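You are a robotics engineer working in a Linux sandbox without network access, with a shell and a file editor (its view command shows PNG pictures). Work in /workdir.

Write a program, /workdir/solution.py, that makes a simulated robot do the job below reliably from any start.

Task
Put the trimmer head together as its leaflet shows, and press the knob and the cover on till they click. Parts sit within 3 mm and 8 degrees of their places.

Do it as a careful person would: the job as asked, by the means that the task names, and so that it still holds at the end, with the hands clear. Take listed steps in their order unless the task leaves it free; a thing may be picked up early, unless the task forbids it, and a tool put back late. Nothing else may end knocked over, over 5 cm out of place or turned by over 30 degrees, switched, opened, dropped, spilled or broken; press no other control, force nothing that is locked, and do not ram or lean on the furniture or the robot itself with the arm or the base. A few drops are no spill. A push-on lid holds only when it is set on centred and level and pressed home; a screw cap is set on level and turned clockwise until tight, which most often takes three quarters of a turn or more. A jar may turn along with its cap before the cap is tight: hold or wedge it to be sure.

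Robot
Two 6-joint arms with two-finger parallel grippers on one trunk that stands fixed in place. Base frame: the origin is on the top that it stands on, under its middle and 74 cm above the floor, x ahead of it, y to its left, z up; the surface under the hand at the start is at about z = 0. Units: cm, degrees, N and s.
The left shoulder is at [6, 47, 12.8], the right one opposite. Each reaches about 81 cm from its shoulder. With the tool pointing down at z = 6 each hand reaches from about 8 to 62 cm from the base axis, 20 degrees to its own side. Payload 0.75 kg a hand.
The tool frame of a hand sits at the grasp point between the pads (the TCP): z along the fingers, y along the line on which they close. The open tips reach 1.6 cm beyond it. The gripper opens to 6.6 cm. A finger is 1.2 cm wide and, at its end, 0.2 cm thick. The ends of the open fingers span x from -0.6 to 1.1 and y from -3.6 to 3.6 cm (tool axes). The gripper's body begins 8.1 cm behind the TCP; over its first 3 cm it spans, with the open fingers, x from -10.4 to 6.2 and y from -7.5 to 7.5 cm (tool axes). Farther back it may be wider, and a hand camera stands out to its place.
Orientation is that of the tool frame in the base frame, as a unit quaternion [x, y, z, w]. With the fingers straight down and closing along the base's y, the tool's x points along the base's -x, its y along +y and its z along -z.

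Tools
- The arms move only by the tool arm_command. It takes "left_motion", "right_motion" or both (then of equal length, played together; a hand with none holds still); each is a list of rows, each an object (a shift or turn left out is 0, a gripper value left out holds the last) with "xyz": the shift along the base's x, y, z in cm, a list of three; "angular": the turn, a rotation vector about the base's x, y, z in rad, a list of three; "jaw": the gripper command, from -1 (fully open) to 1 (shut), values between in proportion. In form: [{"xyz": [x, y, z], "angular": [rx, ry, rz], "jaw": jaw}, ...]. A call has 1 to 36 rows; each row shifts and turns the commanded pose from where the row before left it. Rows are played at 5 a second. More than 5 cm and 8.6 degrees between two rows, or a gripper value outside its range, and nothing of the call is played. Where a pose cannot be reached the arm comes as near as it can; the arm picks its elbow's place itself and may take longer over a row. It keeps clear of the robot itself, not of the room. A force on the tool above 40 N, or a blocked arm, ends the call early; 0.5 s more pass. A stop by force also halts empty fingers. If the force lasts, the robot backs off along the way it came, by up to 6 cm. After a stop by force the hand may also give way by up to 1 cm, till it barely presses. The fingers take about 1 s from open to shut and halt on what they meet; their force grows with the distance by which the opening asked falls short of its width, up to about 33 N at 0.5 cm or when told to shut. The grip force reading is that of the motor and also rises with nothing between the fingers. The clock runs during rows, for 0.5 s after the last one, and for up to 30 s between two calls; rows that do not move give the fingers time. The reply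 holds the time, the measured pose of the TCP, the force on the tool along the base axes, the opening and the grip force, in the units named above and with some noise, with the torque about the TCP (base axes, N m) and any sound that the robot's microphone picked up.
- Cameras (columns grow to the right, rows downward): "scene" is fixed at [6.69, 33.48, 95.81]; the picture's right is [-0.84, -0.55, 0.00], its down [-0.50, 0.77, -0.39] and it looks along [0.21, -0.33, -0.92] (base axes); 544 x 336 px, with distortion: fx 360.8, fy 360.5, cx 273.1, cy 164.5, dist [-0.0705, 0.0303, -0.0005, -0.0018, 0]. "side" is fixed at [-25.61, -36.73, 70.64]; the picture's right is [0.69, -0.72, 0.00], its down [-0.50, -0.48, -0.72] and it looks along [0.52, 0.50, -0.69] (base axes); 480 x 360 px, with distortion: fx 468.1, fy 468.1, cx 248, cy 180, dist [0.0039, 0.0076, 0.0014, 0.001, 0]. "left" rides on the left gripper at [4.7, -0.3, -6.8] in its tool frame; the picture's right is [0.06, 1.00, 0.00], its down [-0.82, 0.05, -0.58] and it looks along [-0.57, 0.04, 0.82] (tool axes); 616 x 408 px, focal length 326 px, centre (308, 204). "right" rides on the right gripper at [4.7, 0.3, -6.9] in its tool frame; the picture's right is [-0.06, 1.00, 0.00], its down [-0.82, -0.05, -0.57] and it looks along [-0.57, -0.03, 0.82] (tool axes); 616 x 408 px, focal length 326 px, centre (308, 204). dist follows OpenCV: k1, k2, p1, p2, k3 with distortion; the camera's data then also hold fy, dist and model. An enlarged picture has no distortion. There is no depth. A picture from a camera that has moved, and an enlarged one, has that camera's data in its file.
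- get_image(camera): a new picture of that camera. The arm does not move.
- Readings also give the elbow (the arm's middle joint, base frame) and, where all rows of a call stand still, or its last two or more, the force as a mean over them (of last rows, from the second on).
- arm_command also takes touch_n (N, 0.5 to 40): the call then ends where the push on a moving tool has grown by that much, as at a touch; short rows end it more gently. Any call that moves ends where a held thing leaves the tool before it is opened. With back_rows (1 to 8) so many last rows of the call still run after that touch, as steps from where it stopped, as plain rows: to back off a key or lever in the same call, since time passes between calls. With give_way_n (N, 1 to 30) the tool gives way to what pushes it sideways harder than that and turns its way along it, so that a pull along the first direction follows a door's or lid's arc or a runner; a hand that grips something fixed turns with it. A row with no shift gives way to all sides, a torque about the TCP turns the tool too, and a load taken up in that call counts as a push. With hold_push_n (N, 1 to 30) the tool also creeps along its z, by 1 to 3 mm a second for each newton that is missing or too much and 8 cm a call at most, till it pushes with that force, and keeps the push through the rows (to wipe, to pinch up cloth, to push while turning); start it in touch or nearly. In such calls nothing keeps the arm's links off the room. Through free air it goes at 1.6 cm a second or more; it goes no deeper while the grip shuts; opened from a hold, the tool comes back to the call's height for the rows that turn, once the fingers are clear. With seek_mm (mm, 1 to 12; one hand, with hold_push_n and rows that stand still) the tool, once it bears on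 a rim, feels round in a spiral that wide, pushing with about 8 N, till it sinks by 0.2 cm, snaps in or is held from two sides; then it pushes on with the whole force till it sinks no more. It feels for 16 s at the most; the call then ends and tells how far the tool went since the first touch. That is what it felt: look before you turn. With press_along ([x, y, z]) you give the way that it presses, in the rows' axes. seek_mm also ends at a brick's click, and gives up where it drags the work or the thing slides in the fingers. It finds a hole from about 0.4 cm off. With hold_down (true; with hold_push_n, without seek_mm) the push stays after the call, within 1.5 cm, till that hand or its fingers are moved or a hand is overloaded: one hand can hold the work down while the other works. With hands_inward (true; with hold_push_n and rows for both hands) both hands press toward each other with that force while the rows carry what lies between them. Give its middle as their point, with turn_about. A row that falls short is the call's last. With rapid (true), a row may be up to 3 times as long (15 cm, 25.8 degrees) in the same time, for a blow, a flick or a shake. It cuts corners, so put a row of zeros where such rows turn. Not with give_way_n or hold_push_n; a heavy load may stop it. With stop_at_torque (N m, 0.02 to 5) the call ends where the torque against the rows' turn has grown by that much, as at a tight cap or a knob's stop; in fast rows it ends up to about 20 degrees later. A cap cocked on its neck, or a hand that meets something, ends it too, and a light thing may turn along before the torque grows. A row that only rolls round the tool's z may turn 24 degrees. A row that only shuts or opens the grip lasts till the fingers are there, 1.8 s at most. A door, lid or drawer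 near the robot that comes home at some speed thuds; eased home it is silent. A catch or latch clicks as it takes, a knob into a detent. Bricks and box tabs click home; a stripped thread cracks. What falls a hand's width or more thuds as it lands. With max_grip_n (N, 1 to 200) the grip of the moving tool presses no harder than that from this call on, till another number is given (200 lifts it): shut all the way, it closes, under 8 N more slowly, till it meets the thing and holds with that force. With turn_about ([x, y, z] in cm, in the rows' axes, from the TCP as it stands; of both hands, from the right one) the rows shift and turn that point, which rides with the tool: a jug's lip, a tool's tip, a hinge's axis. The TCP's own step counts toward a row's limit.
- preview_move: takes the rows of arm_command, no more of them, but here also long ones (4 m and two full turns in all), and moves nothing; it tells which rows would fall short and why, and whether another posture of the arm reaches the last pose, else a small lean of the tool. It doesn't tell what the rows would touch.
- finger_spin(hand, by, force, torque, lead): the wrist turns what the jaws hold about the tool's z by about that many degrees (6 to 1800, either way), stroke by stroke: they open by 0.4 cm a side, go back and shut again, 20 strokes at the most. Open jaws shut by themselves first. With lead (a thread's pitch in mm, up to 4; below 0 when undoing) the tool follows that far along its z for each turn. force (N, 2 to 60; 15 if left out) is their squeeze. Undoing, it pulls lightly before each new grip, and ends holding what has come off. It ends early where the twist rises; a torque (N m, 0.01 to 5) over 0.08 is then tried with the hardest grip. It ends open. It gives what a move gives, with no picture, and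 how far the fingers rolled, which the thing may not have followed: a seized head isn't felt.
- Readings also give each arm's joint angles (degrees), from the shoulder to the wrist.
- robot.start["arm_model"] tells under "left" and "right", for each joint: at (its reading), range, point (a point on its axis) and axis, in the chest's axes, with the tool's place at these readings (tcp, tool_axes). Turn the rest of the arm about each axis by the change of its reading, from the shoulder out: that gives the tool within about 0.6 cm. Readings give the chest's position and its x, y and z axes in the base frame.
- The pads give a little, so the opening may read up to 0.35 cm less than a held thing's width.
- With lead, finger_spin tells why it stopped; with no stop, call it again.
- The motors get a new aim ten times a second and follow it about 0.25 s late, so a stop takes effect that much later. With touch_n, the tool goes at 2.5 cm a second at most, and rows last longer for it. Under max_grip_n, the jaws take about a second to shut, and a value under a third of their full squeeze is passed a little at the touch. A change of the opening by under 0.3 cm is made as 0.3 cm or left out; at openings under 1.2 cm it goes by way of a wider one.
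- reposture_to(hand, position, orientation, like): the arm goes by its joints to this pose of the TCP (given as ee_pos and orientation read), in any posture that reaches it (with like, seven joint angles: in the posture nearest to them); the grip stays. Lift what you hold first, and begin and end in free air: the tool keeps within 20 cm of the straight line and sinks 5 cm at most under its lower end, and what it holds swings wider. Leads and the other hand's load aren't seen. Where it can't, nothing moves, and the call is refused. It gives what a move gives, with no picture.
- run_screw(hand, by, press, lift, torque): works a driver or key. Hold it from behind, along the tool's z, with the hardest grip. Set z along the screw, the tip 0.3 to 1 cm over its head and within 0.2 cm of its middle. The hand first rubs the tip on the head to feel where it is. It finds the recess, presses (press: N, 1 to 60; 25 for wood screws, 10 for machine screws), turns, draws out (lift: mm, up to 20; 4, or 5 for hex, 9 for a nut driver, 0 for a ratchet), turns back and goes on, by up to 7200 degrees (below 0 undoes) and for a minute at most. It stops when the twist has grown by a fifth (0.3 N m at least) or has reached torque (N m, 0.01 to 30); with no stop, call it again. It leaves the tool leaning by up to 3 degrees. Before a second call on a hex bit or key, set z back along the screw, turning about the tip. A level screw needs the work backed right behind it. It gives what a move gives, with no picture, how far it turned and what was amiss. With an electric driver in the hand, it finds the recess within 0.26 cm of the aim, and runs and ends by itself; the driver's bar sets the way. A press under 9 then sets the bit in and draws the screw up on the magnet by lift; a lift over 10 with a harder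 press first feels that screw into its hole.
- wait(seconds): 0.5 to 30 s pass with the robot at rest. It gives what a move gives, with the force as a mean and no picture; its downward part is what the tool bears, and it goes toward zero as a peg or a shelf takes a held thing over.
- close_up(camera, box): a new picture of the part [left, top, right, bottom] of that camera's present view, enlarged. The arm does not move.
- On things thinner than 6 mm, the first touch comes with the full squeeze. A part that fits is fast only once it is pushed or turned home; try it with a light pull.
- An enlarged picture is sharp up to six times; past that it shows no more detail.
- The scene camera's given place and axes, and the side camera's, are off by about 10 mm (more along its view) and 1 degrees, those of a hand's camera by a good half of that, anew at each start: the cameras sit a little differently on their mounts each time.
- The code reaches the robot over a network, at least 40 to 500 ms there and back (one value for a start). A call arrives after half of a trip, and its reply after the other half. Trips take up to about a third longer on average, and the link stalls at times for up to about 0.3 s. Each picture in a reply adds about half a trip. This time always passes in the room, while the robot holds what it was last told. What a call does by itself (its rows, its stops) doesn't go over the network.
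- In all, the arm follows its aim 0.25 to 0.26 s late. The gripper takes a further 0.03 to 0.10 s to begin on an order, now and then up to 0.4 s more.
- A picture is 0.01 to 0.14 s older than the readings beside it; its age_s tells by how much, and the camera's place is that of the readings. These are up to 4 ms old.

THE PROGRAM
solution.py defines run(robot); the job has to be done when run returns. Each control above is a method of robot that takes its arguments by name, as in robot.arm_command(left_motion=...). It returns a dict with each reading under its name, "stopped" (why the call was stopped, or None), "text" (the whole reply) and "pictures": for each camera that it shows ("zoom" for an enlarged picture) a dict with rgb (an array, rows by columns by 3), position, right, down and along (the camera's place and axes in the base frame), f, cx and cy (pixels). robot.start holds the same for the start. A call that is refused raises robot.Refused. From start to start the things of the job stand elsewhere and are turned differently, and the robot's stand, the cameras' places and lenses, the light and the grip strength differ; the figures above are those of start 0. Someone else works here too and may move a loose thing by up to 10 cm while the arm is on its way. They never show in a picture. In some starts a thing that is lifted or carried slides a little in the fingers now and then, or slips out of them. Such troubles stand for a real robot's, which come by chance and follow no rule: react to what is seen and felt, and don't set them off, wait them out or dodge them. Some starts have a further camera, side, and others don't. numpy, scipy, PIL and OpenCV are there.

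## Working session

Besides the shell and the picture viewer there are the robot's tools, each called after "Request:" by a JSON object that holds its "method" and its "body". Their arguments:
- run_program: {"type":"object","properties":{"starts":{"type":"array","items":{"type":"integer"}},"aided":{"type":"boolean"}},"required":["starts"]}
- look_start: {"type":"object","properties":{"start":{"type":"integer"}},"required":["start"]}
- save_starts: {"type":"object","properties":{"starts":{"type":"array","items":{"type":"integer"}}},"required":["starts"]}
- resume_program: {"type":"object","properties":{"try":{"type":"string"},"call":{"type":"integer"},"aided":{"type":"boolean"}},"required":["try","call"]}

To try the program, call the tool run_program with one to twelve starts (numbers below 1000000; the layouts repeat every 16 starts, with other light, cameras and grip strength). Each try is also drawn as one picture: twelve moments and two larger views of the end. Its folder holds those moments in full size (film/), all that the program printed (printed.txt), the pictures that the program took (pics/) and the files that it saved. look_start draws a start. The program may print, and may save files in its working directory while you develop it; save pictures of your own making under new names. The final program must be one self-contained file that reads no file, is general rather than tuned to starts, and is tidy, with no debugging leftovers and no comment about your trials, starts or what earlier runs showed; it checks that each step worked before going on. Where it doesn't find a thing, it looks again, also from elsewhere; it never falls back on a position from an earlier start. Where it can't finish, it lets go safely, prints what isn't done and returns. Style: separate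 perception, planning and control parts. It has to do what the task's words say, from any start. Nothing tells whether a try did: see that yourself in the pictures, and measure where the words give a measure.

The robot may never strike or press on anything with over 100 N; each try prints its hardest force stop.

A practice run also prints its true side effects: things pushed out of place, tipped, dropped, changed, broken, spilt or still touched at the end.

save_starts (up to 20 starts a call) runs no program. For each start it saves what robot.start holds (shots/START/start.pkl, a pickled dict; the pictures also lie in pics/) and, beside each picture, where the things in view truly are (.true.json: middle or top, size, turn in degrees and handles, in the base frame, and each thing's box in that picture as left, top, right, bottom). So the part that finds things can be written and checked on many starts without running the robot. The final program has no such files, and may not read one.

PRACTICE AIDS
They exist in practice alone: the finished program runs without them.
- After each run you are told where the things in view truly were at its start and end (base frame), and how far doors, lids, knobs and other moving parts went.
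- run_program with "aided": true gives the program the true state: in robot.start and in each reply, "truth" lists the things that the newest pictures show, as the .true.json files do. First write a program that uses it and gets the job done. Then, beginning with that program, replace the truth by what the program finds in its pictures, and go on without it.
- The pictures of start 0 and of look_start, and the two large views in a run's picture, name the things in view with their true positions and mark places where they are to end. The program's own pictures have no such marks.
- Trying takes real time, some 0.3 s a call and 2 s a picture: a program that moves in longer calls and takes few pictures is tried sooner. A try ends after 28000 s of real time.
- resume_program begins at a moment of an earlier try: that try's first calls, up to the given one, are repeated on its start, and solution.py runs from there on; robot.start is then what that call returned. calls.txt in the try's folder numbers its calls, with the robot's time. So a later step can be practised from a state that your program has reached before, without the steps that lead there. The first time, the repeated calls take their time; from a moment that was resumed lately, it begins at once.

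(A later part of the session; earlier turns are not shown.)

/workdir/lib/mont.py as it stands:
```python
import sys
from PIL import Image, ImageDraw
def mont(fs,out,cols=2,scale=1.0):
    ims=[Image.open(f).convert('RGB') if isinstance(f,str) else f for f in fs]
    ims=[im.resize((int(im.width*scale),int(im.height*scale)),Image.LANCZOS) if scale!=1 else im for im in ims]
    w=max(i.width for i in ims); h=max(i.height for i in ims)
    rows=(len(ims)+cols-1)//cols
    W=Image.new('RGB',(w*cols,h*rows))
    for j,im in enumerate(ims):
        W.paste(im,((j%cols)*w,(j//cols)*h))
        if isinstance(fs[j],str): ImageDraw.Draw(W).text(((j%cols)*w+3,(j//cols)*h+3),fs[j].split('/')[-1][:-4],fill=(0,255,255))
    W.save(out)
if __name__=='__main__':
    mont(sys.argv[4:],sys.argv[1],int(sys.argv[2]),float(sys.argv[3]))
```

```bash
cd /workdir && cat src/k_job.py
```

```text
class Job:
    """Puts the trimmer head together step by step, and takes up a step again when it goes wrong."""

    PECKS = [(0, 0), (0, 0), (0, 0.06), (0, -0.06), (0.06, 0), (-0.06, 0), (0.05, 0.1), (-0.05, -0.1), (-0.1, 0.05), (0.1, -0.05)]
    PUSHES = (8, 14, 19, 24, 28, 32)
    PATIENCE = 24

    def __init__(self, robot):
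        self.robot, self.scout = robot, Scout(robot)
        self.arms, self.bench, self.planner = self.scout.arms, self.scout.bench, self.scout.planner

    def run(self):
        troubled = False
        for _ in range(self.PATIENCE):
            try:
                if troubled:
                    self.recover()
                if not self.scout.calibrated:
                    self.scout.prepare()
                while self.bench.steps_left():
                    self.advance()
                break
            except (Setback, self.robot.Refused) as setback:
                print("Taking a step up again:", setback)
                troubled = True
            except Stuck as reason:
                print("Giving up:", reason)
                break
        self.withdraw()
        left = [kind.name for kind, _ in self.bench.steps_left()]
        print("Not fitted: " + ", ".join(left) if left else "The trimmer head is together.")

    def advance(self):
        """Fits the next part, or moves it or the housing to where it can be fitted."""
        bench, planner = self.bench, self.planner
        if self.scout.seek():
            return
        kind, seat = bench.steps_left()[0]
        if bench.housing.rest is None or not bench.loose(kind):
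            raise Stuck(f"the {kind.name if bench.housing.rest is not None else 'housing'} is nowhere to be seen")
        parts = [part for part in bench.loose(kind) if bench.astray(part)] or bench.loose(kind)
        fitters = planner.fitters(parts[0], seat)
        if fitters:
            best = min(fitters, key=fitters.get)
            part = min(parts, key=lambda part: norm(part.last - best.chain.shoulder))
        else:
            part, seat, fitters = bench.housing, None, dict.fromkeys(self.arms, 0)
        route = next(planner.routes(part, seat, fitters), None)
        if route is None or not route[3]:
            self.scout.overview()
            route = next(planner.routes(part, seat, fitters), None)
        if route is None:
            part.rest = None
            raise Setback(f"there is no way to take the {part.kind.name}")
        arm, grasp, tool, direct = route
        part.tried.append((arm, grasp))
        self.take(arm, part, grasp, tool)
        if direct:
            part.seat = self.fit(arm, seat)
            if not kind.clicks and self.scout.sits(arm, part) is False:
                part.seat, part.searches = None, 1
                raise Setback(f"the {kind.name} is not in its seat")
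        else:
            self.put(arm, planner.staging(arm, part, arm.load.hold, grasp.opening, fitters))

    def take(self, arm, part, grasp, tool):
        """Grasps a loose part and lifts it."""
        def look(doubt):
            if not self.scout.measure(Sight(arm), part, doubt):
                part.rest = None
                raise Setback(f"the {kind.name} is not where it was")
            return min((part.rest @ alike @ inv(grasp.hold) for alike in kind.alike), key=lambda other: norm(gap(tool, other)))

        kind = part.kind
        clear = apply(part.rest, kind.hull)[:, 2].max() + 1.0 - apply(tool, TIP)[2]
        for back in (7, 4, 2):
            far = raised(tool, clear) @ pose(-back * UP)
            if np.isfinite(self.planner.cost(arm, far, hand_hull(WIDEST), part, room=1.0)):
                self.scout.move(arm, far, WIDEST)
                tool = look(1.5)
                break
        self.scout.move(arm, raised(tool, clear), grasp.opening, pace=2.0)
        arm.settle(raised(tool, clear), within=0.15)
        tool = look(0.8)
        arm.go(tool, 0.7)
        arm.settle(tool)
        look(0.4)
        arm.jaws(0, kind.grip)
        if abs(arm.opening - grasp.width + 0.1) > 0.35 or not self.scout.measure(Sight(arm), part, 0.5):
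            part.rest = None
            raise Setback(f"the {kind.name} is not in the fingers as it should be")
        arm.load, part.rest = Load(part, inv(arm.tool) @ part.rest, arm.opening), None
        self.lift(arm)

    def lift(self, arm, least=1.5):
        """Takes the hand straight up, till it and its load are clear of the housing."""
        points, housing = apply(arm.tool, arm.hull()), self.bench.housing
        over = np.linalg.norm(points[:, :2] - housing.last[:2], axis=1) < HOUSING.radius + 0.5
        top = max([HOUSING.height] + [part.seat[2, 3] + part.kind.height for part in self.bench.seated])
        arm.rise(max(least, top + 1 - points[over, 2].min(initial=np.inf)))

    def watch(self, arm, doubt):
        """Looks at what the hand holds and, given how far off it may be, at the housing."""
        sight, housing = Sight(arm), self.bench.housing
        if not self.scout.measure_hold(sight, arm.load):
            raise Setback(f"the {arm.load.part.kind.name} is not seen in the fingers")
        if self.scout.measure(sight, housing, doubt, arm.load) is False and not self.scout.measure(
                sight, housing, 2.0, arm.load, any_turn=True):
            housing.rest = None
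            raise Setback("the housing is not where it was")

    def peer(self, arm, above):
        """Looks at the housing from above it, or from beside that pose if the load is so wide as to hide it."""
        if arm.load.part.kind.radius > 3:
            asides = [above @ pose(polar(8.5, angle * DEG).tolist() + [0]) for angle in (90, -90, 60, -60)]
            options = ranked((self.planner.cost(arm, aside, arm.hull(), room=1) + norm(gap(arm.tool, aside)[:3]) / 4, aside)
                             for aside in asides)
            if options:
                self.scout.move(arm, options[0][1], pace=2.5)
                return self.watch(arm, 1.2)
        self.scout.move(arm, above, pace=2.5)
        self.watch(arm, 1.2)

    def fit(self, arm, seat):
        """Sets the held part into the housing and lets go; gives its pose there."""
        def goal(rise, turn=0.0, shift=(0, 0)):
            return self.bench.housing.rest @ pose((*shift, rise)) @ seat @ upright(0, 0, 0, turn) @ inv(load.hold)

        def height():
            return (arm.tool @ load.hold)[2, 3] - seat[2, 3]

        def sink(shift):
            """Lowers the part; where it is held up, presses it lightly and tries its turns. Gives the last of them."""
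            free = True
            for turn in kind.turns:
                stalled = False
                while not stalled:
                    before = height()
                    if free:
                        arm.go(goal(max(before - 0.45, -0.2), turn, shift), 0.15, free=False)
                    else:
                        arm.press(goal(before, turn, shift), load.hold[:3, 3], 3.5)
                    moved = before - height() > 0.15
                    stalled, free = not (moved or free), moved
                    if height() < (0.38 if stalled else 0.2):
                        return turn
            return turn

        load, kind, first = arm.load, arm.load.part.kind, arm.load.part.kind.turns[0]
        home = 0.6 if kind.clicks else kind.entry * 0.6
        seat = self.planner.seating(arm, load.part, load.hold, load.width, seat, held=True)[1]
        if seat is None:
            raise Setback(f"the {kind.name} can't be fitted as it is held")
        for attempt, shift in enumerate(self.PECKS):
            if attempt == 0 or kind.radius > 3 and attempt % 2 == 0:
                self.peer(arm, goal(kind.entry + 2.5, first))
                self.scout.move(arm, goal(kind.entry + 2.5, first), pace=2.5)
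            arm.go(goal(kind.entry + 0.7, first), 0.6)
            arm.settle(goal(kind.entry + 0.7, first), load.hold[:3, 3])
            self.watch(arm, 0.5)
            arm.go(goal(kind.entry + 0.25, first, shift), 0.3)
            arm.settle(goal(kind.entry + 0.25, first, shift), load.hold[:3, 3], 0.04, 0.15, 10)
            turn = sink(shift)
            if height() < home:
                self.watch(arm, 0.5)
                if height() < home and self.push_home(arm, lambda: goal(height(), turn)):
                    self.let_go(arm)
                    return seat @ upright(0, 0, 0, turn)
            arm.go(raised(arm.tool, kind.entry + 0.5 - height()), 0.4, free=False)
        self.bench.housing.rest = None
        raise Setback(f"the {kind.name} does not go in")

    def push_home(self, arm, here):
        """Presses the held part down, a snap fit till it clicks; tells whether that worked."""
        load, before = arm.load, arm.clicks
        if load.part.kind.clicks:
            arm.jaws(0)
        for force in self.PUSHES if load.part.kind.clicks else (3,):
            arm.press(here(), load.hold[:3, 3], force)
            if arm.clicks > before:
                break
        arm.press(here(), load.hold[:3, 3], 0)
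        return arm.clicks > before or not load.part.kind.clicks

    def let_go(self, arm):
        load, arm.load = arm.load, None
        place = arm.tool @ load.hold
        load.part.last = apply(place, load.part.kind.middle)
        arm.jaws(min(load.width + 1.4, WIDEST))
        arm.rise(load.part.kind.highest(place) + 1.2 - apply(arm.tool, TIP)[2])

    def put(self, arm, place):
        """Stands the held part on the bench."""
        load = arm.load
        if place is None:
            place = load.part.kind.resting(load.origin[:3, 3], (arm.tool @ load.hold)[:3, :3])
        self.scout.move(arm, raised(place, 1.5) @ inv(load.hold), pace=2.5)
        self.scout.measure_hold(Sight(arm), load)
        arm.go(raised(place, 0.4) @ inv(load.hold), 0.5)
        arm.go(raised(place, -0.25) @ inv(load.hold), 0.2, free=False)
        self.let_go(arm)

    def recover(self):
        """Gets the hands clear and empty."""
        for arm in self.arms:
            if arm.load:
                arm.jaws(0, arm.load.part.kind.grip)
                self.lift(arm)
                self.put(arm, self.planner.refuge(arm))
                continue
            arm.jaws(min(arm.opening + 1.4, WIDEST))
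            if self.bench.housing.last is not None and apply(arm.tool, TIP)[2] < 9:
                self.lift(arm, 3)

    def withdraw(self):
        """Lets go of what is still held, and takes the hands away."""
        for action in [self.recover] * any(arm.load for arm in self.arms) + [partial(self.scout.park, arm) for arm in self.arms]:
            try:
                action()
            except (Setback, self.robot.Refused) as setback:
                print("Could not withdraw:", setback)


def run(robot):
    Job(robot).run()
```

```bash
cd /workdir && cat src/d_fit.py src/e_chain.py
```

```text
class Picture:
    """A camera picture with its projection and its gradients."""

    PAD = 160

    def __init__(self, data):
        self.rgb = data["rgb"]
        self.focal = np.array([data["f"], data.get("fy", data["f"])], float)
        self.centre = np.array([data["cx"], data["cy"]], float) - 0.5
        self.dist = np.asarray(data["dist"], float) if "dist" in data else None
        self.size = np.array(self.rgb.shape[1::-1])
        self.told = pose(data["position"], squared_up(np.column_stack([data["right"], data["down"], data["along"]])))

    def project(self, points):
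        """Pixels of points given in the camera's frame."""
        points = np.asarray(points, float)
        flat = points[..., :2] / np.maximum(points[..., 2:], 0.1)
        if self.dist is not None:
            r2 = np.minimum((flat ** 2).sum(-1, keepdims=True), 1.5)
            flat = flat * (1 + self.dist[0] * r2 + self.dist[1] * r2 ** 2)
        return flat * self.focal + self.centre

    def rays(self, pixels):
        flat = (np.asarray(pixels, float) - self.centre) / self.focal
        if self.dist is not None:
            bent = flat
            for _ in range(6):
                r2 = (flat ** 2).sum(-1, keepdims=True)
                flat = bent / (1 + self.dist[0] * r2 + self.dist[1] * r2 ** 2)
        return np.concatenate([flat, np.ones_like(flat[..., :1])], -1)

    def inside(self, pixels, margin=0):
        return ((pixels >= margin) & (pixels <= self.size - 1 - margin)).all(-1)

    @cached_property
    def tone(self):
        """Brightness and two colour differences, on a scale that favours the dark."""
        root = np.sqrt(self.rgb.astype(np.float32) + 6) * 16
        mix = np.float32([[0.3, 0.5, 0.2], [0.5, 0, -0.5], [-0.25, 0.5, -0.25]])
        return cv2.GaussianBlur(cv2.transform(root, mix), (0, 0), 0.8)

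    def colours(self, pixels, image=None):
        pixels = np.asarray(pixels, np.float32)
        shape = pixels.shape[:-1]
        pixels = pixels.reshape(len(pixels), -1, 2)
        image = self.tone if image is None else image
        out = cv2.remap(image, pixels, None, cv2.INTER_LINEAR, borderMode=cv2.BORDER_REPLICATE)
        return out.reshape(*shape, -1)


@lru_cache(maxsize=2)
def edge_maps(picture, blur):
    """The strength of a picture's sharp edges in each of eight directions, widened by `blur` pixels and padded."""
    sharp = cv2.GaussianBlur(picture.tone, (0, 0), 0.9) - cv2.GaussianBlur(picture.tone, (0, 0), 4.0)
    gx, gy = (cv2.Sobel(sharp, cv2.CV_32F, *d, scale=0.125) for d in ((1, 0), (0, 1)))
    xx, yy, xy = (gx * gx).sum(2), (gy * gy).sum(2), (gx * gy).sum(2)
    strength = np.hypot(xx - yy, 2 * xy)
    strength /= strength + max(0.5, 8 * float(np.median(strength)))
    angle = np.arctan2(2 * xy, xx - yy) / 2
    disc = cv2.getStructuringElement(cv2.MORPH_ELLIPSE, (2 * blur + 1,) * 2)
    maps = (cv2.dilate(strength * np.cos(angle - k * np.pi / 8) ** 8, disc) for k in range(8))
    return [np.pad(cv2.GaussianBlur(edges, (0, 0), 0.5 + blur / 2), Picture.PAD) for edges in maps]


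def hidden(points, faces, slack=0.06):
    """Which points lie behind a face; all are given in the camera's frame."""
    out, faces = np.zeros(len(points), bool), faces[(faces[:, :, 2] > 0.5).all(1)]
    if not len(faces) or not len(points):
        return out
    sides = np.cross(faces, np.roll(faces, -1, 1))
    volume = np.einsum("ij,ij->i", sides[:, 0], faces[:, 2])
    keep = np.abs(volume) > 1e-7
    sides = (sides[keep] / volume[keep, None, None]).astype(np.float32)
    corners, spots = (faces[keep, :, :2] / faces[keep, :, 2:]).T, points[:, :2] / np.maximum(points[:, 2:], 0.1)
    low, high, count = corners.min(1), corners.max(1), int(np.sqrt(len(points) / 80)) + 1
    for strip in np.array_split(np.argsort(spots[:, 0]), count):
        for tile in np.array_split(strip[np.argsort(spots[strip, 1])], count):
            near = ((low <= spots[tile].max(0)[:, None]) & (high >= spots[tile].min(0)[:, None])).all(0)
            here = points[tile].astype(np.float32)
            a, b, c = (here @ sides[near, k].T for k in range(3))
            out[tile] = ((a >= 0) & (b >= 0) & (c >= 0) & (a + b + c > 1 + slack / here[:, 2:])).any(1)
    return out


class Outline:
    """Points on the edges of a shape that a picture should show, with the shape at `place`."""

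    def __init__(self, picture, shape, place, screens=None, spacing=5.0):
        segments = shape.segments(inv(place)[:3, 3])
        ends = apply(place, segments)
        pixels = picture.project(ends)
        length = np.linalg.norm(pixels[:, 1] - pixels[:, 0], axis=1)
        length = np.minimum(length, 3000) * (ends[:, :, 2] > 1).all(1)
        run = np.r_[0, np.cumsum(length)]
        at = np.arange(spacing / 2, run[-1], spacing)
        index = np.searchsorted(run, at, "right") - 1
        share = ((at - run[index]) / length[index])[:, None]
        points = segments[index, 0] * (1 - share) + segments[index, 1] * share
        along = unit(pixels[index, 1] - pixels[index, 0])
        normals = along[:, ::-1] * (1, -1)
        seen = apply(place, points)
        keep = np.flatnonzero(picture.inside(picture.project(seen), 3))
        keep = keep[~hidden(seen[keep], apply(place, shape.faces))]
        if screens is not None and len(screens):
            step = np.column_stack([normals[keep], np.zeros(len(keep))])
            step *= 4 * seen[keep, 2:] / picture.focal[0]
            both = hidden(np.vstack([seen[keep] + step, seen[keep] - step]), screens, 0.1)
            keep = keep[~both.reshape(2, -1).any(0)]
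        self.picture, self.index, self.share = picture, index[keep], share[keep]
        self.points, self.normals = points[keep], normals[keep]
        self.pixels = picture.project(seen[keep])

    def __len__(self):
        return len(self.points)

    @property
    def weights(self):
        """Each point's share of the outline; edges that fall on one line in the picture count once."""
        apart = cdist(self.pixels, self.pixels, "sqeuclidean").astype(np.float32)
        weights = 1 / np.exp(-apart / 24).sum(1)
        return weights / weights.sum()

    def search(self, reach):
        """Finds the edges of the picture that cross each normal within `reach` pixels."""
        steps = np.arange(-int(reach) - 4, int(reach) + 5)
        line = self.pixels[:, None] + steps[:, None] * self.normals[:, None]
        along = (self.normals[:, ::-1] * (1, -1))[:, None]
        profile = sum(self.picture.colours(line + k * along) for k in (-3, -1.5, 0, 1.5, 3)) / 5
        slope = np.linalg.norm(profile[:, 2:] - profile[:, :-2], axis=2) / 2
        before, here, after = slope[:, 2:-4], slope[:, 3:-3], slope[:, 4:-2]
        peak = (here > before) & (here >= after)
        bend = np.minimum(before - 2 * here + after, -1e-6)
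        self.offsets = steps[4:-4] + np.clip((before - after) / (2 * bend), -0.5, 0.5)
        sharp = np.maximum(here - np.minimum(slope[:, :-6], slope[:, 6:]), 0) ** 2
        self.strengths = peak * sharp / (sharp + 2.0) * (1 + np.log1p(here / 4))

    def misses(self, place, sigma):
        """Each point's way to its edge in pixels, and how much to trust that."""
        moved = self.picture.project(apply(place, self.points)) - self.pixels
        gaps = self.offsets - (moved * self.normals).sum(1, keepdims=True)
        weights = self.strengths * np.exp(-0.5 * (gaps / sigma) ** 2)
        total = weights.sum(1)
        return (weights * gaps).sum(1) / (total + 1e-9), total / (total + 0.35)

    def jacobian(self, place):
        """The points' motion along their normals for a twist in the shape's frame."""
        seen = apply(place, self.points)
        pull = self.normals * self.picture.focal / seen[:, 2:]
        pull = np.column_stack([pull, -(pull * seen[:, :2]).sum(1) / seen[:, 2]]) @ place[:3, :3]
        return np.column_stack([pull, np.cross(self.points, pull)])

    def best_shift(self, reach, blur):
        """The shift in the picture at which the most edges match, and their share."""
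        reach = int(min(reach, Picture.PAD))
        maps = edge_maps(self.picture, blur)
        which = np.round(np.arctan2(self.normals[:, 1], self.normals[:, 0]) * 8 / np.pi)
        total = np.zeros((2 * reach + 1,) * 2, np.float32)
        corners = np.round(self.pixels).astype(int) + Picture.PAD - reach
        for (u, v), k, weight in zip(corners, which.astype(int) % 8, self.weights):
            total += weight * maps[k][v:v + 2 * reach + 1, u:u + 2 * reach + 1]
        v, u = np.unravel_index(total.argmax(), total.shape)
        return np.array([u, v]) - reach, total[v, u]


def slid(picture, place, shift, pivot):
    """The pose that shows the same view of a shape, `shift` pixels farther in the picture."""
    a = unit(apply(place, pivot))
    b = unit(picture.rays(picture.project(apply(place, pivot)) + shift))
    return pose(turn=rot(np.cross(a, b))) @ place


class Fit:
    """A shape's pose in a camera's frame, with the share of its edges that the pictures bear out."""

    def __init__(self, place, share, count, information):
        self.place, self.share, self.count, self.information = place, share, count, information
        self.found = self.picture = self.kind = None

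    @property
    def evidence(self):
        """By how many edge points the picture speaks for the fit."""
        return (self.share - 0.5) * self.count


def fit_edges(picture, shape, place, prior, stiffness, screens=None):
    """Moves a shape onto the edges of a picture, while a spring of this stiffness draws it to `prior`."""
    information = stiffness
    for sigma in (5, 3, 2, 1.2):
        outline = Outline(picture, shape, place, screens)
        if len(outline) < 8:
            return Fit(place, 0.0, 0, stiffness)
        outline.search(3 * sigma + 2)
        for _ in range(8):
            miss, trust = outline.misses(place, sigma)
            jacobian = outline.jacobian(place)
            weighted = jacobian.T * (trust / (2.0 + sigma ** 2))
            information = stiffness + weighted @ jacobian
            pull = stiffness @ untwist(inv(place) @ prior) + weighted @ miss
            place = place @ twist(1.3 * np.linalg.solve(information, pull))
    return Fit(place, float(outline.misses(place, 1.2)[1] @ outline.weights), len(outline), information)


def search(picture, shape, guesses, reach, screens=None, blur=3):
    """Slides each guessed pose to where it matches best within `reach` pixels: (score, pose, guess), the best first."""
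    found = []
    for guess in guesses:
        outline = Outline(picture, shape, guess, screens, spacing=7)
        if len(outline) >= 8:
            shift, score = outline.best_shift(reach, blur)
            found.append((score, slid(picture, guess, shift, outline.points.mean(0)), guess))
    return sorted(found, key=lambda entry: -entry[0])


def turned_match(picture, shape, place, screens, degrees):
    return Outline(picture, shape, place @ upright(0, 0, 0, degrees * DEG), screens, spacing=4).best_shift(0, 2)[1]


def any_spin(match):
    """The turn in degrees at which a shape's edges match best; half a turn more only if that is clearly better."""
    rough = max(range(-90, 90, 5), key=match)
    return max((rough + half + k for half in (0, 180) for k in range(-5, 6)), key=lambda turn: match(turn) - 0.012 * (turn > 92))


def small_spin(match):
    """The small turn in degrees at which a shape's few marks stand out; none if they are out of sight."""
    turns = np.arange(-18, 19) * 1.5
    matches = np.array([match(turn) for turn in turns])
    peaks = matches[3:-3] - np.maximum(matches[:-6], matches[6:])
    return turns[3 + peaks.argmax()] if peaks.max() > 0.007 else 0.0


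class Chain:
    """One arm's six joints, as the robot describes them."""

    USED = [0, 1, 3, 4, 5, 6]

    def __init__(self, start, side):
        model = start["arm_model"][side]
        chest = pose(start["chest position"], np.transpose(start["chest axes"]))
        self.points = apply(chest, np.array(model["point"])[self.USED])
        self.axes = unit(np.array(model["axis"])[self.USED] @ chest[:3, :3].T)
        self.tool = chest @ pose(model["tcp"], squared_up(np.transpose(model["tool_axes"])))
        self.limits = np.radians(model["range"])[self.USED]
        self.tool, self.points, self.axes = self.forward(-np.radians(model["at"])[self.USED])
        self.shoulder, self.wrist = self.points[1], apply(inv(self.tool), self.points[4])

    def forward(self, angles):
        """The tool's pose, and a point and the direction of each joint's axis."""
        link, points, axes = np.eye(4), np.zeros((6, 3)), np.zeros((6, 3))
        for k, (point, axis) in enumerate(zip(self.points, self.axes)):
            points[k], axes[k] = apply(link, point), link[:3, :3] @ axis
            turn = rot(axis * angles[k])
            link = link @ pose(point - turn @ point, turn)
        return link @ self.tool, points, axes

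    def at(self, angles):
        return self.forward(angles)[0]

    def jacobian(self, angles, point=(0, 0, 0)):
        """Shift of a point of the tool, and the tool's turn, for each joint."""
        tool, points, axes = self.forward(angles)
        return np.vstack([np.cross(axes, apply(tool, point) - points).T, axes.T])

    def solve(self, target):
        """The joint angles for a pose, with the elbow up, or None beyond the arm's length."""
        def turn_between(a, b, axis):
            return np.arctan2(np.cross(a, b) @ axis, a @ b - (a @ axis) * (b @ axis))

        goal = apply(target, self.wrist) - self.shoulder
        upper, lower = self.points[2] - self.shoulder, self.points[4] - self.points[2]
        bend = (goal @ goal - upper @ upper - lower @ lower) / (2 * norm(upper) * norm(lower))
        if abs(bend) >= 1:
            return None
        waist = turn_between(np.cross(self.axes[1], UP), goal, self.axes[0])
        elbow = np.arccos(bend) - turn_between(upper, lower, self.axes[2])
        link = rot(self.axes[0] * waist)
        stretch = upper + rot(self.axes[2] * elbow) @ lower
        shoulder = turn_between(stretch, goal @ link, self.axes[1])
        link = link @ rot(self.axes[1] * (shoulder + elbow))
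        rest = link.T @ target[:3, :3] @ self.tool[:3, :3].T
        roll, across, spin = self.axes[3:]
        pitch = np.arccos(np.clip(spin @ rest @ spin, -1, 1))
        forearm = turn_between(rot(across * pitch) @ spin, rest @ spin, roll)
        rest = (rot(roll * forearm) @ rot(across * pitch)).T @ rest
        angles = np.array([waist, shoulder, elbow, forearm, pitch, turn_between(across, rest @ across, spin)])
        return angles + np.linalg.lstsq(self.jacobian(angles), gap(self.at(angles), target), rcond=1e-3)[0]

    def agree(self, angles, tool):
        """The joint angles that agree best with rounded angles and a rounded pose of the tool."""
        weights = 1 / np.r_[[0.012] * 3, [0.06 * DEG] * 3, [0.05 * DEG] * 6]
        system = np.vstack([self.jacobian(angles), np.eye(6)]) * weights[:, None]
        miss = np.r_[gap(self.at(angles), tool), np.zeros(6)] * weights
        return angles + np.linalg.lstsq(system, miss, rcond=None)[0]

    def read(self, reply, side):
        turn = Rotation.from_quat(reply[side + "_orientation"]).as_matrix()
        return self.agree(np.radians(reply[side + "_joint angles"])[self.USED], pose(reply[side + "_ee_pos"], turn))
```

```bash
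cd /workdir && cat src/f_survey.py src/g_sight.py
```

```text
class Stay:
    """The housing, for as long as it rests in one place."""

    SPREAD = np.array([3, 3, 0.01, 0.001, 0.001, 1])

    def __init__(self, place):
        self.place = place

    @property
    def level(self):
        return upright(*self.place[:2, 3], 0, yaw_of(self.place))


class Calibration:
    """How one arm and its camera differ from what the readings tell."""

    SPREAD = np.r_[np.radians([1.5, 0.7, 0.7, 3, 3, 3]), [0.25] * 3, [0.4 * DEG] * 3, [0.5] * 3, [0.5 * DEG] * 3]

    def __init__(self, chain, mount):
        self.chain, self.given_mount = chain, mount
        self.set(np.zeros(18))

    def set(self, values):
        self.values, self.zeros = values, values[:6]
        foot = pose(self.chain.shoulder)
        self.stand = foot @ twist(values[6:12]) @ inv(foot)
        self.mount = self.given_mount @ twist(values[12:])

    def tool(self, angles):
        return self.stand @ self.chain.at(angles + self.zeros)

    def angles(self, tool):
        """The readings at which the tool truly has a pose, or None."""
        angles = self.chain.solve(inv(self.stand) @ tool)
        return None if angles is None else angles - self.zeros

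    def eye(self, angles):
        """The camera's pose, and its twist in the base frame for each calibration value."""
        tool, points, axes = self.chain.forward(angles + self.zeros)
        eye = self.stand @ tool @ self.mount
        joints = adjoint(self.stand) @ np.vstack([np.cross(points, axes).T, axes.T])
        return eye, np.hstack([joints, adjoint(pose(self.chain.shoulder)), adjoint(eye)])


class Survey:
    """Adjusts the arms' calibrations and the parts' poses to all that the hand cameras have seen."""

    FLOOR = np.diag(np.r_[[0.03] * 3, [0.003] * 3] ** 2)

    def __init__(self, calibrations):
        self.calibrations, self.sightings = calibrations, []

    def add(self, calibration, angles, fit, stay=None):
        """Takes in a sighting of a resting part or, with no stay, of the hand's own fingers."""
        weight = np.linalg.inv(np.linalg.inv(fit.information) + self.FLOOR * (1 if stay else 3))
        self.sightings.append((calibration, angles, fit.place, weight, stay))
        self.adjust()

    def merge(self, old, new):
        """Takes two stays to be one, if the part can't have been moved between them; tells whether it did."""
        flip = min(HOUSING.alike, key=lambda alike: norm(gap(old.place @ alike, new.place)[3:]))
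        apart = gap(old.place @ flip, new.place)
        if norm(apart[:3]) > 3 or norm(apart[3:]) > 10 * DEG:
            return False
        turn = adjoint(flip)
        self.sightings = [(calibration, angles, seen @ flip, turn.T @ weight @ turn, new) if stay is old else
                          (calibration, angles, seen, weight, stay)
                          for calibration, angles, seen, weight, stay in self.sightings]
        self.adjust(8)
        return True

    def adjust(self, rounds=3):
        stays = list(dict.fromkeys(s[4] for s in self.sightings if s[4]))
        first = 18 * len(self.calibrations)
        slots = {c: np.arange(18) + 18 * k for k, c in enumerate(self.calibrations)}
        slots.update({s: np.arange(6) + first + 6 * k for k, s in enumerate(stays)})
        for _ in range(rounds):
            priors = [(-c.values, c.SPREAD) for c in self.calibrations]
            priors += [(untwist(inv(s.place) @ s.level), s.SPREAD) for s in stays]
            misses, spreads = map(np.concatenate, zip(*priors))
            stiffness, pull = np.diag(spreads ** -2.0), misses * spreads ** -2.0
            for calibration, angles, seen, weight, stay in self.sightings:
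                if stay:
                    eye, motion = calibration.eye(angles)
                    miss = untwist(inv(stay.place) @ eye @ seen)
                    jacobian = np.hstack([-adjoint(inv(stay.place)) @ motion, np.eye(6)])
                    index = np.r_[slots[calibration], slots[stay]]
                else:
                    miss = untwist(calibration.mount @ seen)
                    jacobian, index = -adjoint(calibration.mount), slots[calibration][12:]
                weighted = jacobian.T @ weight / (1 + miss @ weight @ miss / 40)
                stiffness[np.ix_(index, index)] += weighted @ jacobian
                pull[index] += weighted @ miss
            step = np.linalg.solve(stiffness, pull)
            for calibration in self.calibrations:
                calibration.set(calibration.values + step[slots[calibration]])
            for stay in stays:
                stay.place = stay.place @ twist(step[slots[stay]])


# How far a part may be from a guess, along and about the base's axes (the tool's, if it is held)
RESTING = (2, 2, 0.04, 0.002, 0.002, 0.2)
TRACKED = (2, 2, 0.04, 0.002, 0.002, 0.03)
PROPPED = (2, 2, 0.6, 0.15, 0.15, 0.2)
UNKNOWN = (3, 3, 3, 0.1, 0.1, 0.1)
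HELD = (0.4, 0.04, 0.4, 0.03, 0.2, 0.05)
SEATED = (0.15, 0.15, 0.15, 0.05, 0.05, 0.2)

# The share of a part's edges that must show where it is expected, and where it is newly found; the least number of points
SURE, CERTAIN, ENOUGH = 0.58, 0.67, 70


class Sight:
    """What a hand's camera shows while the arm rests."""

    def __init__(self, arm):
        self.robot, self.side, self.calibration = arm.robot, arm.side, arm.calibration
        self.wide = Picture(self.robot.get_image(camera=self.side)["pictures"][self.side])
        self.first = self.angles = arm.chain.agree(arm.angles, self.wide.told @ inv(self.calibration.given_mount))
        self.fingers = finger_shape(arm.opening)

    def heed(self, picture):
        """Takes on the posture in which a picture was taken, since the arm creeps while it rests."""
        creep = gap(*(one.told @ inv(self.calibration.given_mount) for one in (self.wide, picture)))
        self.angles = self.first + np.linalg.lstsq(self.calibration.chain.jacobian(self.first), creep, rcond=1e-3)[0]

    @property
    def tool(self):
        return self.calibration.tool(self.angles)

    @property
    def eye(self):
        return self.tool @ self.calibration.mount

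    def screens(self, others=()):
        """The faces that may hide things: the fingers, and other parts given as (kind, pose)."""
        faces = [apply(inv(self.calibration.mount), self.fingers.faces)]
        return np.vstack(faces + [apply(inv(self.eye) @ place, kind.shape.faces) for kind, place in others])

    def shows(self, points):
        seen = apply(inv(self.eye), points)
        return self.wide.inside(self.wide.project(seen), 4) & (seen[:, 2] > 1) & ~hidden(seen, self.screens())

    def close_up(self, point, radius):
        """An enlarged picture of a ball, or the wide one if that shows it as well."""
        centre = apply(inv(self.eye), point)
        half = radius * self.wide.focal[0] * norm(centre) / max(centre[2], 1) ** 2
        share = max(2 * half / self.wide.size[1], 1 / 6)
        if share > 0.85:
            return self.wide
        size = self.wide.size * share
        corner = np.clip(self.wide.project(centre) - size / 2, 0, self.wide.size - size)
        box = [int(round(value)) for value in (*corner, *(corner + size))]
        return Picture(self.robot.close_up(camera=self.side, box=box)["pictures"]["zoom"])

    def fit_fingers(self):
        told = inv(self.calibration.given_mount)
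        shifts = itertools.product((-0.8, 0, 0.8), (-0.5, 0, 0.5), (-0.9, -0.3, 0.3, 0.9))
        found = search(self.wide, self.fingers, [told @ pose(shift) for shift in shifts], 14)
        stiffness = np.diag([1.0] * 3 + [2500] * 3)
        return max((fit_edges(self.wide, self.fingers, place, told, stiffness) for _, place, _ in found[:6]),
                   key=lambda fit: fit.share)

    def find(self, kind, guesses, doubt, spread, others=(), shape=None, picture=None, any_turn=False):
        """Looks for a part within `doubt` cm of guessed poses, and gives the best fit with its pose in the base frame."""
        shape, middle = shape or kind.shape, apply(guesses[0], kind.middle)
        picture = picture or self.close_up(middle, np.hypot(kind.radius, kind.height / 2) + doubt)
        self.heed(picture)
        eye, screens = self.eye, self.screens(others)
        axes = (self.tool if spread is HELD else np.eye(4))[:3, :3].T @ eye[:3, :3]

        def fitted(place, prior):
            turn = np.kron(np.eye(2), axes @ prior[:3, :3])
            stiffness = turn.T @ np.diag(np.power(spread, -2.0)) @ turn
            stiffness[5, 5] += 0 if kind.period else 1e6
            return fit_edges(picture, shape, place, prior, stiffness, screens)

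        guesses = [inv(eye) @ guess for guess in guesses]
        reach = doubt * picture.focal[0] / norm(middle - eye[:3, 3]) + 4
        fits = [fitted(place, guess) for _, place, guess in search(picture, shape, guesses, reach, screens)[:3]]
        fit = max(fits, key=lambda fit: fit.share, default=Fit(guesses[0], 0.0, 0, np.eye(6)))
        if any_turn and kind.period and kind.radius > 3 and fit.share > 0.3:
            spin = (small_spin if spread is HELD else any_spin)(partial(turned_match, picture, shape, fit.place, screens))
            place = fit.place @ upright(0, 0, 0, spin * DEG)
            fit = fitted(place, place)
        fit.found, fit.picture, fit.kind = eye @ fit.place, picture, kind
        return fit

    def identify(self, point, kinds, others, shapes, thorough, floor=0.0):
        """The fit of the part that stands about a point, or None; if thorough, it may also be propped or toppled."""
        def fits(guesses, spread, heights=(0,), among=kinds):
            found = [self.find(kind, [raised(guess, floor + z) for z in heights for guess in guesses(kind, point)],
                               1.5, spread, others, shapes.get(kind), picture, True)
                     for kind in among if guesses(kind, point)]
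            return [fit for fit in found if fit.count >= ENOUGH and -0.3 < fit.kind.lowest(fit.found) - floor < 1.8]

        def best(options):
            return max(options, key=lambda fit: fit.evidence, default=None)

        picture = self.close_up(point, max(kind.radius for kind in kinds) + 2.0)
        fit = best(fit for fit in fits(Kind.standing, RESTING) if fit.share > CERTAIN)
        if fit is None or fit.share < 0.72:
            odd = fits(Kind.standing, PROPPED, (0.4, 1.2), [kind for kind in kinds if thorough or kind.radius > 2])
            odd += fits(Kind.toppled, RESTING) if thorough else []
            other = best(fit for fit in odd if fit.share > CERTAIN + 0.02)
            if fit is None or other and other.evidence > 1.3 * fit.evidence:
                return other
        return fit

    def agree(self, kind, place, found):
        """Whether two poses of a part are one, as far as this sight can tell."""
        off, ray = apply(found, kind.middle) - apply(place, kind.middle), unit(place[:3, 3] - self.eye[:3, 3])
        askew = min(tilt_of(inv(place) @ found @ alike) for alike in kind.alike)
        return norm(np.cross(off, ray)) < 0.25 and norm(off) < 0.7 and askew < 7 * DEG

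    def chart(self):
        return Chart(self.wide, self.eye, self.screens())


class Chart:
    """The colours of a picture, set against that of the bench's wood."""

    CELL = 0.25
    CELLS = np.moveaxis(np.indices((320, 456)), 0, -1) * CELL + (-8, -57)
    PATCHES = {"black": (1.9, 4.5, 6.5, 0.45), "white": (2.4, 3.5, 5.0, 0.45), "blue": (1.3, 4.5, 7.0, 0.4),
               "orange": (1.5, 2.0, 4.0, 0.45), "metal": (1.2, 0.9, 2.2, 0.15)}

    def __init__(self, picture, eye, screens=()):
        self.picture, self.eye = picture, eye
        red, light, blue = cv2.split(np.log(cv2.GaussianBlur(picture.rgb.astype(np.float32), (0, 0), 0.6) + 8))
        red, cool = red - light, blue - red
        wood = (cool < -0.4) & (light > 4.2)
        if wood.any():
            red, light, cool = (layer - np.median(layer[wood]) for layer in (red, light, cool))
        grey = np.clip((cool - 0.12) / 0.3, 0, 1)
        masks = {"black": grey * (light < -0.55) * (cool < 0.85), "white": grey * (light > 0.05) * (cool < 0.85),
                 "blue": cool > 0.85, "orange": red > 0.25, "metal": grey, "light": light}
        covered = np.zeros(light.shape, np.uint8)
        for face in screens:
            cv2.fillConvexPoly(covered, np.int32(picture.project(face).clip(-5000, 5000)), 1)
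        covered = cv2.dilate(covered, np.ones((9, 9), np.uint8)) > 0
        self.masks = {colour: np.where(covered, np.nan, mask).astype(np.float32) for colour, mask in masks.items()}

    def sample(self, colour, points):
        """A mask's values at points of the room; NaN where the picture doesn't show them."""
        seen = apply(inv(self.eye), points)
        pixels = self.picture.project(seen)
        shown = self.picture.inside(pixels) & (seen[..., 2] > 0.6 * np.linalg.norm(seen, axis=-1))
        return np.where(shown, self.picture.colours(pixels, self.masks[colour])[..., 0], np.nan)

    def plan(self, colour, height):
        points = np.dstack([self.CELLS, np.full(self.CELLS.shape[:2], height)])
        return points, np.nan_to_num(self.sample(colour, points)).astype(np.float32)

    def patches(self, colour):
        """The middles of patches that have a part's colour and about its size, the clearest first."""
        height, radius, limit, least = self.PATCHES[colour]
        points, plan = self.plan(colour, height)
        plan = cv2.morphologyEx(plan, cv2.MORPH_TOPHAT, np.ones((2 * int(limit / self.CELL) + 1,) * 2, np.uint8))
        disc = cv2.getStructuringElement(cv2.MORPH_ELLIPSE, (2 * int(radius / self.CELL) + 1,) * 2)
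        ring = np.pad(np.zeros_like(disc), 10, constant_values=1)
        plan = cv2.filter2D(plan, -1, np.pad(disc, 10) / disc.sum() - ring / ring.sum())
        plan, found = cv2.GaussianBlur(plan, (0, 0), 1.5), []
        while plan.max() > least:
            found.append(points[np.unravel_index(plan.argmax(), plan.shape)])
            plan[np.linalg.norm(points - found[-1], axis=2) < 2 * radius + 0.5] = 0
        return found

    def bumps(self):
        """The points of the top that are not plain wood."""
        points, plan = self.plan("light", 0.5)
        usual = cv2.medianBlur(np.uint8(np.clip(plan * 40 + 128, 0, 255)), 51) / 40 - 3.2
        contrast = cv2.GaussianBlur(np.abs(cv2.GaussianBlur(plan, (0, 0), 1.5) - usual), (0, 0), 3)
        return points[::4, ::4][contrast[::4, ::4] > 0.12][:, :2]


def find_leaflet(charts):
    """The pose of the leaflet's foot, with x to its back: where a white sheet stands out best. None if none does."""
    half, top = LEAFLET_HALF_WIDTH, LEAFLET_HEIGHT
    across, up = np.linspace(1 - half, half - 1, 14), np.linspace(1, top - 1, 9)

    def rim(out):
        flat = [(y, z) for y in across for z in (-out, top + out)] + [(y, z) for y in (-half - out, half + out) for z in up]
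        return np.array([(LEAFLET_SLOPE * z if z > 0 else z, y, max(z, 0)) for y, z in flat])

    def scores(places, depths):
        cos, sin = np.cos(places[:, 2:]), np.sin(places[:, 2:])
        total = 0.0
        for depth, sign in itertools.product(depths, (-1, 1)):
            x, y, z = rim(sign * depth).T
            points = np.dstack([places[:, :1] + cos * x - sin * y, places[:, 1:2] + sin * x + cos * y, z + 0 * cos])
            for chart in charts:
                white = chart.sample("white", points)
                total = total + np.nansum(white + chart.sample("metal", points) - 1 if sign < 0 else -white, axis=1)
        return total / (len(depths) * len(rim(0)))

    places = np.array(list(itertools.product(range(30, 72, 3), range(-45, 46, 3), np.arange(-48, 49, 8) * DEG)))
    for step, depths in ((1.0, (2.5, 5)), (0.3, (1, 3)), (0, (0.4, 1, 2.5))):
        values = scores(places, depths)
        best = places[values.argmax()]
        places = best + step * np.array(list(itertools.product(range(-4, 5), repeat=3))) * (1, 1, 2 * DEG)
    return upright(best[0], best[1], 0, best[2]) if values.max() > 0.15 else None
```

```bash
cd /workdir && cat exp/dbg.py exp/shuffle.py; cat lib/dev.py | head -80
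```

```text
import time, traceback, resource
LIMIT = 1000; KEEP = []; CALLS = {'depth': 0}
def _wrap(cls, name, show):
    f = getattr(cls, name)
    def g(self, *a, **k):
        r = f(self, *a, **k); show(self, r, *a, **k); return r
    setattr(cls, name, g)
def _dump(x):
    with open('keep.pkl','ab') as f: pickle.dump(x,f)
def _note(*a): print(f'[{len(LOG.log)}]', *a, file=NOTES); NOTES.flush()
def _find(s, fit, kind, guesses, doubt, spread, others=(), shape=None, picture=None, any_turn=False):
    p = fit.picture; d = gap(guesses[0], fit.found)
    nm = [k for k in ('RESTING', 'PROPPED', 'TRACKED', 'UNKNOWN', 'HELD', 'SEATED') if globals()[k] is spread]
    _note(f'  find#{len(KEEP)} {s.side[0]} {kind.name} {nm[0][:4] if nm else ""} {fit.share:.2f} n{fit.count} at', fit.found[:3, 3], f'yaw {yaw_of(fit.found)/DEG:.1f} d', d[:3], (d[3:] / DEG).round(1))
    KEEP.append(0); _dump(dict(tag=str(len(KEEP)-1), kind=kind.name, shape=None if shape is None or shape is kind.shape else vars(shape), pic=dict(rgb=p.rgb, f=p.focal[0], cx=p.centre[0] + .5, cy=p.centre[1] + .5, position=np.zeros(3), right=[1, 0, 0], down=[0, 1, 0], along=[0, 0, 1]),
                     place=fit.place, eye=s.eye, screens=s.screens(others).astype(np.float32), share=fit.share, guesses=guesses, doubt=doubt, spread=spread, tool=s.tool))
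_wrap(Sight, 'find', _find)
def _play(a, r, aims, opening=None, **o):
    if len(LOG.log) > LIMIT: raise RuntimeError('call limit')
    lo = '' if a.load is None else f' part {(a.tool @ a.load.hold)[:3, 3]} t{tilt_of(a.tool @ a.load.hold)/DEG:.1f} y{yaw_of(a.tool @ a.load.hold)/DEG:.1f}'
    _note(f'    {a.side[0]} {len(aims)}r tip', apply(a.tool, TIP), f'w{a.opening}', a.reply[a.side + '_contact_force'], lo, re.findall('heard.*', a.reply['text']) or '')
_wrap(Arm, 'play', _play)
FOLLOW = []
_follow = Arm.follow
def _fo(a, path, opening=None, free=True):
    before, bias = a.angles, 0; _follow(a, path, opening, free)
    FOLLOW.append(dict(call=len(LOG.log), side=a.side, before=before, goal=path[-1], prev=path[-2] if len(path) > 1 else before, n=len(path), aim=a.aim, got=a.angles, bias=bias, free=free, load=a.load and a.load.part.kind.name))
Arm.follow = _fo
def _enter(cls, name):
    f = getattr(cls, name)
    def g(self, *a, **k):
        _note(name.upper(), *[getattr(x, 'side', None) or getattr(getattr(x, 'kind', None), 'name', '') for x in a], f'cpu {time.process_time():.0f}'); return f(self, *a, **k)
    setattr(cls, name, g)
for n in ('take', 'fit', 'put', 'recover', 'push_home', 'let_go', 'peer'): _enter(Job, n)
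for n in ('prepare', 'calibrate', 'measure_leaflet', 'spot_housing', 'overview', 'scan', 'sits', 'rummage'): _enter(Scout, n)
_fl = find_leaflet
def find_leaflet(charts):
    r = _fl(charts); _note('LEAFLET', None if r is None else (apply(r, (9.65, 0, 0))[:2], round(yaw_of(r) / DEG - 90, 1))); return r
_init = Setback.__init__
Setback.__init__ = lambda s, m: (_init(s, m), _note('SETBACK', m))[0]
def run(robot):
    global LOG, NOTES
    LOG = Logged(robot); NOTES = open('notes.txt', 'w'); job = Job(LOG)
    try: job.run()
    except Exception: print(traceback.format_exc()[-1500:])
    finally:
        print('calls', len(LOG.log), 'clock', job.arms[0].reply['clock'], 'cpu', round(time.process_time()), 'MB', resource.getrusage(0).ru_maxrss // 1000, 'zeros', *[(a.calibration.zeros / DEG).round(1) for a in job.arms])
        LOG.save(follow=FOLLOW)


SPOTS = {'housing': ([30.7, 4.0], [[80.8, 34.8], [34.8, 143.9]]), 'eyelet': ([26.9, 12.4], [[173.5, 38.0], [38.0, 325.9]]), 'hub': ([22.7, 11.9], [[183.3, 12.9], [12.9, 183.9]]), 'spring': ([29.9, 8.6], [[158.9, 5.7], [5.7, 256.1]]), 'spool': ([25.5, 26.7], [[120.5, 27.1], [27.1, 151.8]]), 'knob': ([24.0, -6.5], [[206.8, -72.1], [-72.1, 340.0]]), 'cover': ([31.4, -19.5], [[309.6, 60.8], [60.8, 74.8]])}
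LIMIT = 1700
def shuffle(job, rng):
    b, p = job.bench, job.planner
    homes = [a.tool for a in job.arms]
    job.scout.prepare()
    for part in [b.housing] + [b.parts[1 + i] for i in rng.permutation(7)[:4]]:
        while job.scout.seek(): pass
        if part.rest is None: continue
        picks = [o for o in p.picks(part) if o[2].fits and o[0] < 14]
        crowd = part is not b.housing and rng.random() < 0.5
        for k in range(3000 if picks else 0):
            xy = rng.multivariate_normal(*SPOTS[part.kind.name]); yaw = rng.uniform(-np.pi, np.pi)
            free = b.gaps(np.array([[*xy, 0.1], [*xy, 1.2]]), part)[1:].min() - part.kind.radius
            if xy[0] < 3 or free < 2.5 or crowd and free > 3.3 or norm(xy - part.last[:2]) < 5: continue
            if len(b.bumps) and np.linalg.norm(b.bumps - xy, axis=1).min() < part.kind.radius: continue
            place = upright(*xy, 0, yaw)
            ok = [o for o in picks if p.cost(o[1], place @ inv(o[2].hold), hand_hull(o[2].opening), part, 2.5) < 20]
            if ok:
                _, arm, grasp, tool = ok[0]
                try: job.take(arm, part, grasp, tool); job.put(arm, place)
                except Setback as s: print('shuffle:', s); job.recover()
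                print(f'moved {part.kind.name} to {xy.round(0)} gap {free:.1f}', end='; ')
                break
    for a, h in zip(job.arms, homes): job.scout.park(a)
    for a, h in zip(job.arms, homes): a.travel(p.way(a, h, a.hull()), opening=WIDEST)
    print()
def run(robot):
    global LOG, NOTES
    LOG = Logged(robot); NOTES = open('notes.txt', 'w'); job = Job(LOG)
    try:
        shuffle(job, np.random.default_rng(int(robot.start['pictures']['scene']['rgb'].sum()) + SHUFFLE))
        reply = LOG.wait(seconds=1)
        pictures = {c: LOG.get_image(camera=c)['pictures'][c] for c in robot.start['pictures']}
        LOG.start = dict(robot.start, **dict(reply, pictures=pictures))
        old, job = job, Job(LOG); _note('SHUFFLED'); print('shuffled at call', len(LOG.log))
        for a, o in zip(job.arms, old.arms): a.aim = o.aim
        job.run()
    except Exception: print(traceback.format_exc()[-1500:])
    finally:
        print('calls', len(LOG.log), 'cpu', round(time.process_time()))
        LOG.save(follow=FOLLOW)
SHUFFLE = 0
import sys,glob,pickle,json,os
sys.path.insert(0,'/workdir/lib')
from PIL import Image, ImageDraw
from mont import mont
for f in sorted(glob.glob('/workdir/src/*.py')):
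    exec(compile(open(f).read(),f,'exec'))
np.set_printoptions(precision=3,suppress=True,linewidth=170)
def overlay(pic,items,label='',crop=None,scale=1):
    im=Image.fromarray(pic.rgb)
    if scale!=1: im=im.resize((im.width*scale,im.height*scale),Image.BICUBIC)
    d=ImageDraw.Draw(im)
    for shape,place,screens in items:
        o=Outline(pic,shape,place,screens,spacing=5/scale)
        if not len(o): continue
        o.search(5); m,t=o.misses(place,1.2)
        for (u,v),w in zip((o.pixels+.5)*scale-.5,t):
            d.point([(round(u),round(v)),(round(u)+1,round(v))],fill=(0,255,0) if w>0.4 else (255,0,255))
    if crop is not None: im=im.crop([c*scale for c in crop]); d=ImageDraw.Draw(im)
    d.text((3,14),label,fill=(0,255,255))
    return im
def lastrun(): return sorted(glob.glob('/workdir/runs/*'))[-1]
def rundir(n): return glob.glob(f'/workdir/runs/{n:03d}_*')[0] if isinstance(n,int) else '/workdir/runs/'+n
def views(n):
    """groups of pictures taken from one spot in an experiment log"""
    L=pickle.load(open(rundir(n)+'/log.pkl','rb')); out=[]; st=None; cur=None; truth=None
    for e in L:
        if 'left_ee_pos' in e['r']: st=e['r']; cur=None
        if e['name'] in('get_image','close_up'):
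            cam=e['kw']['camera']; p=Picture(list(e['pics'].values())[0])
            if cur is None or cur['cam']!=cam:
                cur=dict(cam=cam,pics=[],st=st,tag=e.get('tag',''),start=L[0]['r'],truth=e['r'].get('truth')); out.append(cur)
            cur['pics'].append(p)
    return out
def bundle(make,params,items,free,rounds=(3,2,1.2,1.0,1.0),verbose=True):
    """items: dicts with pics, place, screens. Fits shape parameters and the poses."""
    params=dict(params); free=list(free); p0=np.array([params[k] for k in free])
    for sigma in rounds:
        cache={}
        def get(kw):
            key=str(kw)
            if key not in cache: cache[key]=(make(**params,**kw),[make(**{**params,k:params[k]+1e-3},**kw) for k in free])
            return cache[key]
        outs=[]
        for it in items:
            os_=[]
            for p in it['pics']:
                shape,shapes=get(getattr(p,'kw',{}))
                eye=inv(it['place'])[:3,3]; s0=shape.segments(eye); ds=[(s.segments(eye)-s0)/1e-3 for s in shapes]
                o=Outline(p,shape,it['place'],it.get('screens'),spacing=3)
                if not len(o): continue
                o.search(3*sigma+2); o.base=o.points.copy()
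                o.D=np.stack([d[o.index,0]*(1-o.share)+d[o.index,1]*o.share for d in ds],-1); os_.append(o)
            outs.append(os_)
        x=np.zeros(len(free)); n=len(free)
        for _ in range(12):
            N=n+6*len(items); H=np.eye(N)*1e-1; g=np.zeros(N); H[:n,:n]+=np.eye(n)*30; g[:n]+=30*(p0-np.array([params[k] for k in free])-x)
            for i,(it,os_) in enumerate(zip(items,outs)):
                idx=np.r_[np.arange(n),n+6*i+np.arange(6)]
                if 'spread' in it:
                    S=np.diag(1/np.array(it['spread'])**2); H[np.ix_(idx[n:],idx[n:])]+=S; g[idx[n:]]+=S@untwist(inv(it['place'])@it['prior'])
                for o in os_:
                    o.points=o.base+o.D@x
                    m,t=o.misses(it['place'],sigma); J=o.jacobian(it['place'])
                    J=np.column_stack([np.einsum('ij,ijk->ik',J[:,:3],o.D),J])
                    H[np.ix_(idx,idx)]+=(J.T*t)@J; g[idx]+=(J.T*t)@m
            d=np.linalg.solve(H,g)*1.3; x+=d[:n]
            for i,it in enumerate(items): it['place']=it['place']@twist(d[n+6*i:n+6*i+6])
        for k,v in zip(free,x): params[k]+=v
    sd=np.sqrt(np.diag(np.linalg.inv(H)))[:n]
    for it,os_ in zip(items,outs):
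        it['share']=np.concatenate([o.misses(it['place'],1.2)[1] for o in os_]).mean() if os_ else 0
    if verbose:
        print('  '.join(f'{k}={params[k]:.3f}({s*1000:.0f})' for k,s in zip(free,sd))); print('shares',np.round([it['share'] for it in items],2))
    return params
def plot(series,xl=None,yl=None,size=(380,280),title='',lines=False):
    im=Image.new('RGB',size,'white'); d=ImageDraw.Draw(im); X=np.concatenate([np.ravel(s[0]) for s in series]); Y=np.concatenate([np.ravel(s[1]) for s in series])
    xl=xl or (X.min(),X.max()+1e-9); yl=yl or (Y.min(),Y.max()+1e-9)
    f=lambda x,y:(30+(x-xl[0])/(xl[1]-xl[0])*(size[0]-40),size[1]-20-(y-yl[0])/(yl[1]-yl[0])*(size[1]-35))
    def ticks(l):
        s=10**np.floor(np.log10((l[1]-l[0])/4)); s*=[k for k in(1,2,5,10) if (l[1]-l[0])/(s*k)<=9][0]; return np.arange(np.ceil(l[0]/s)*s,l[1],s)
```

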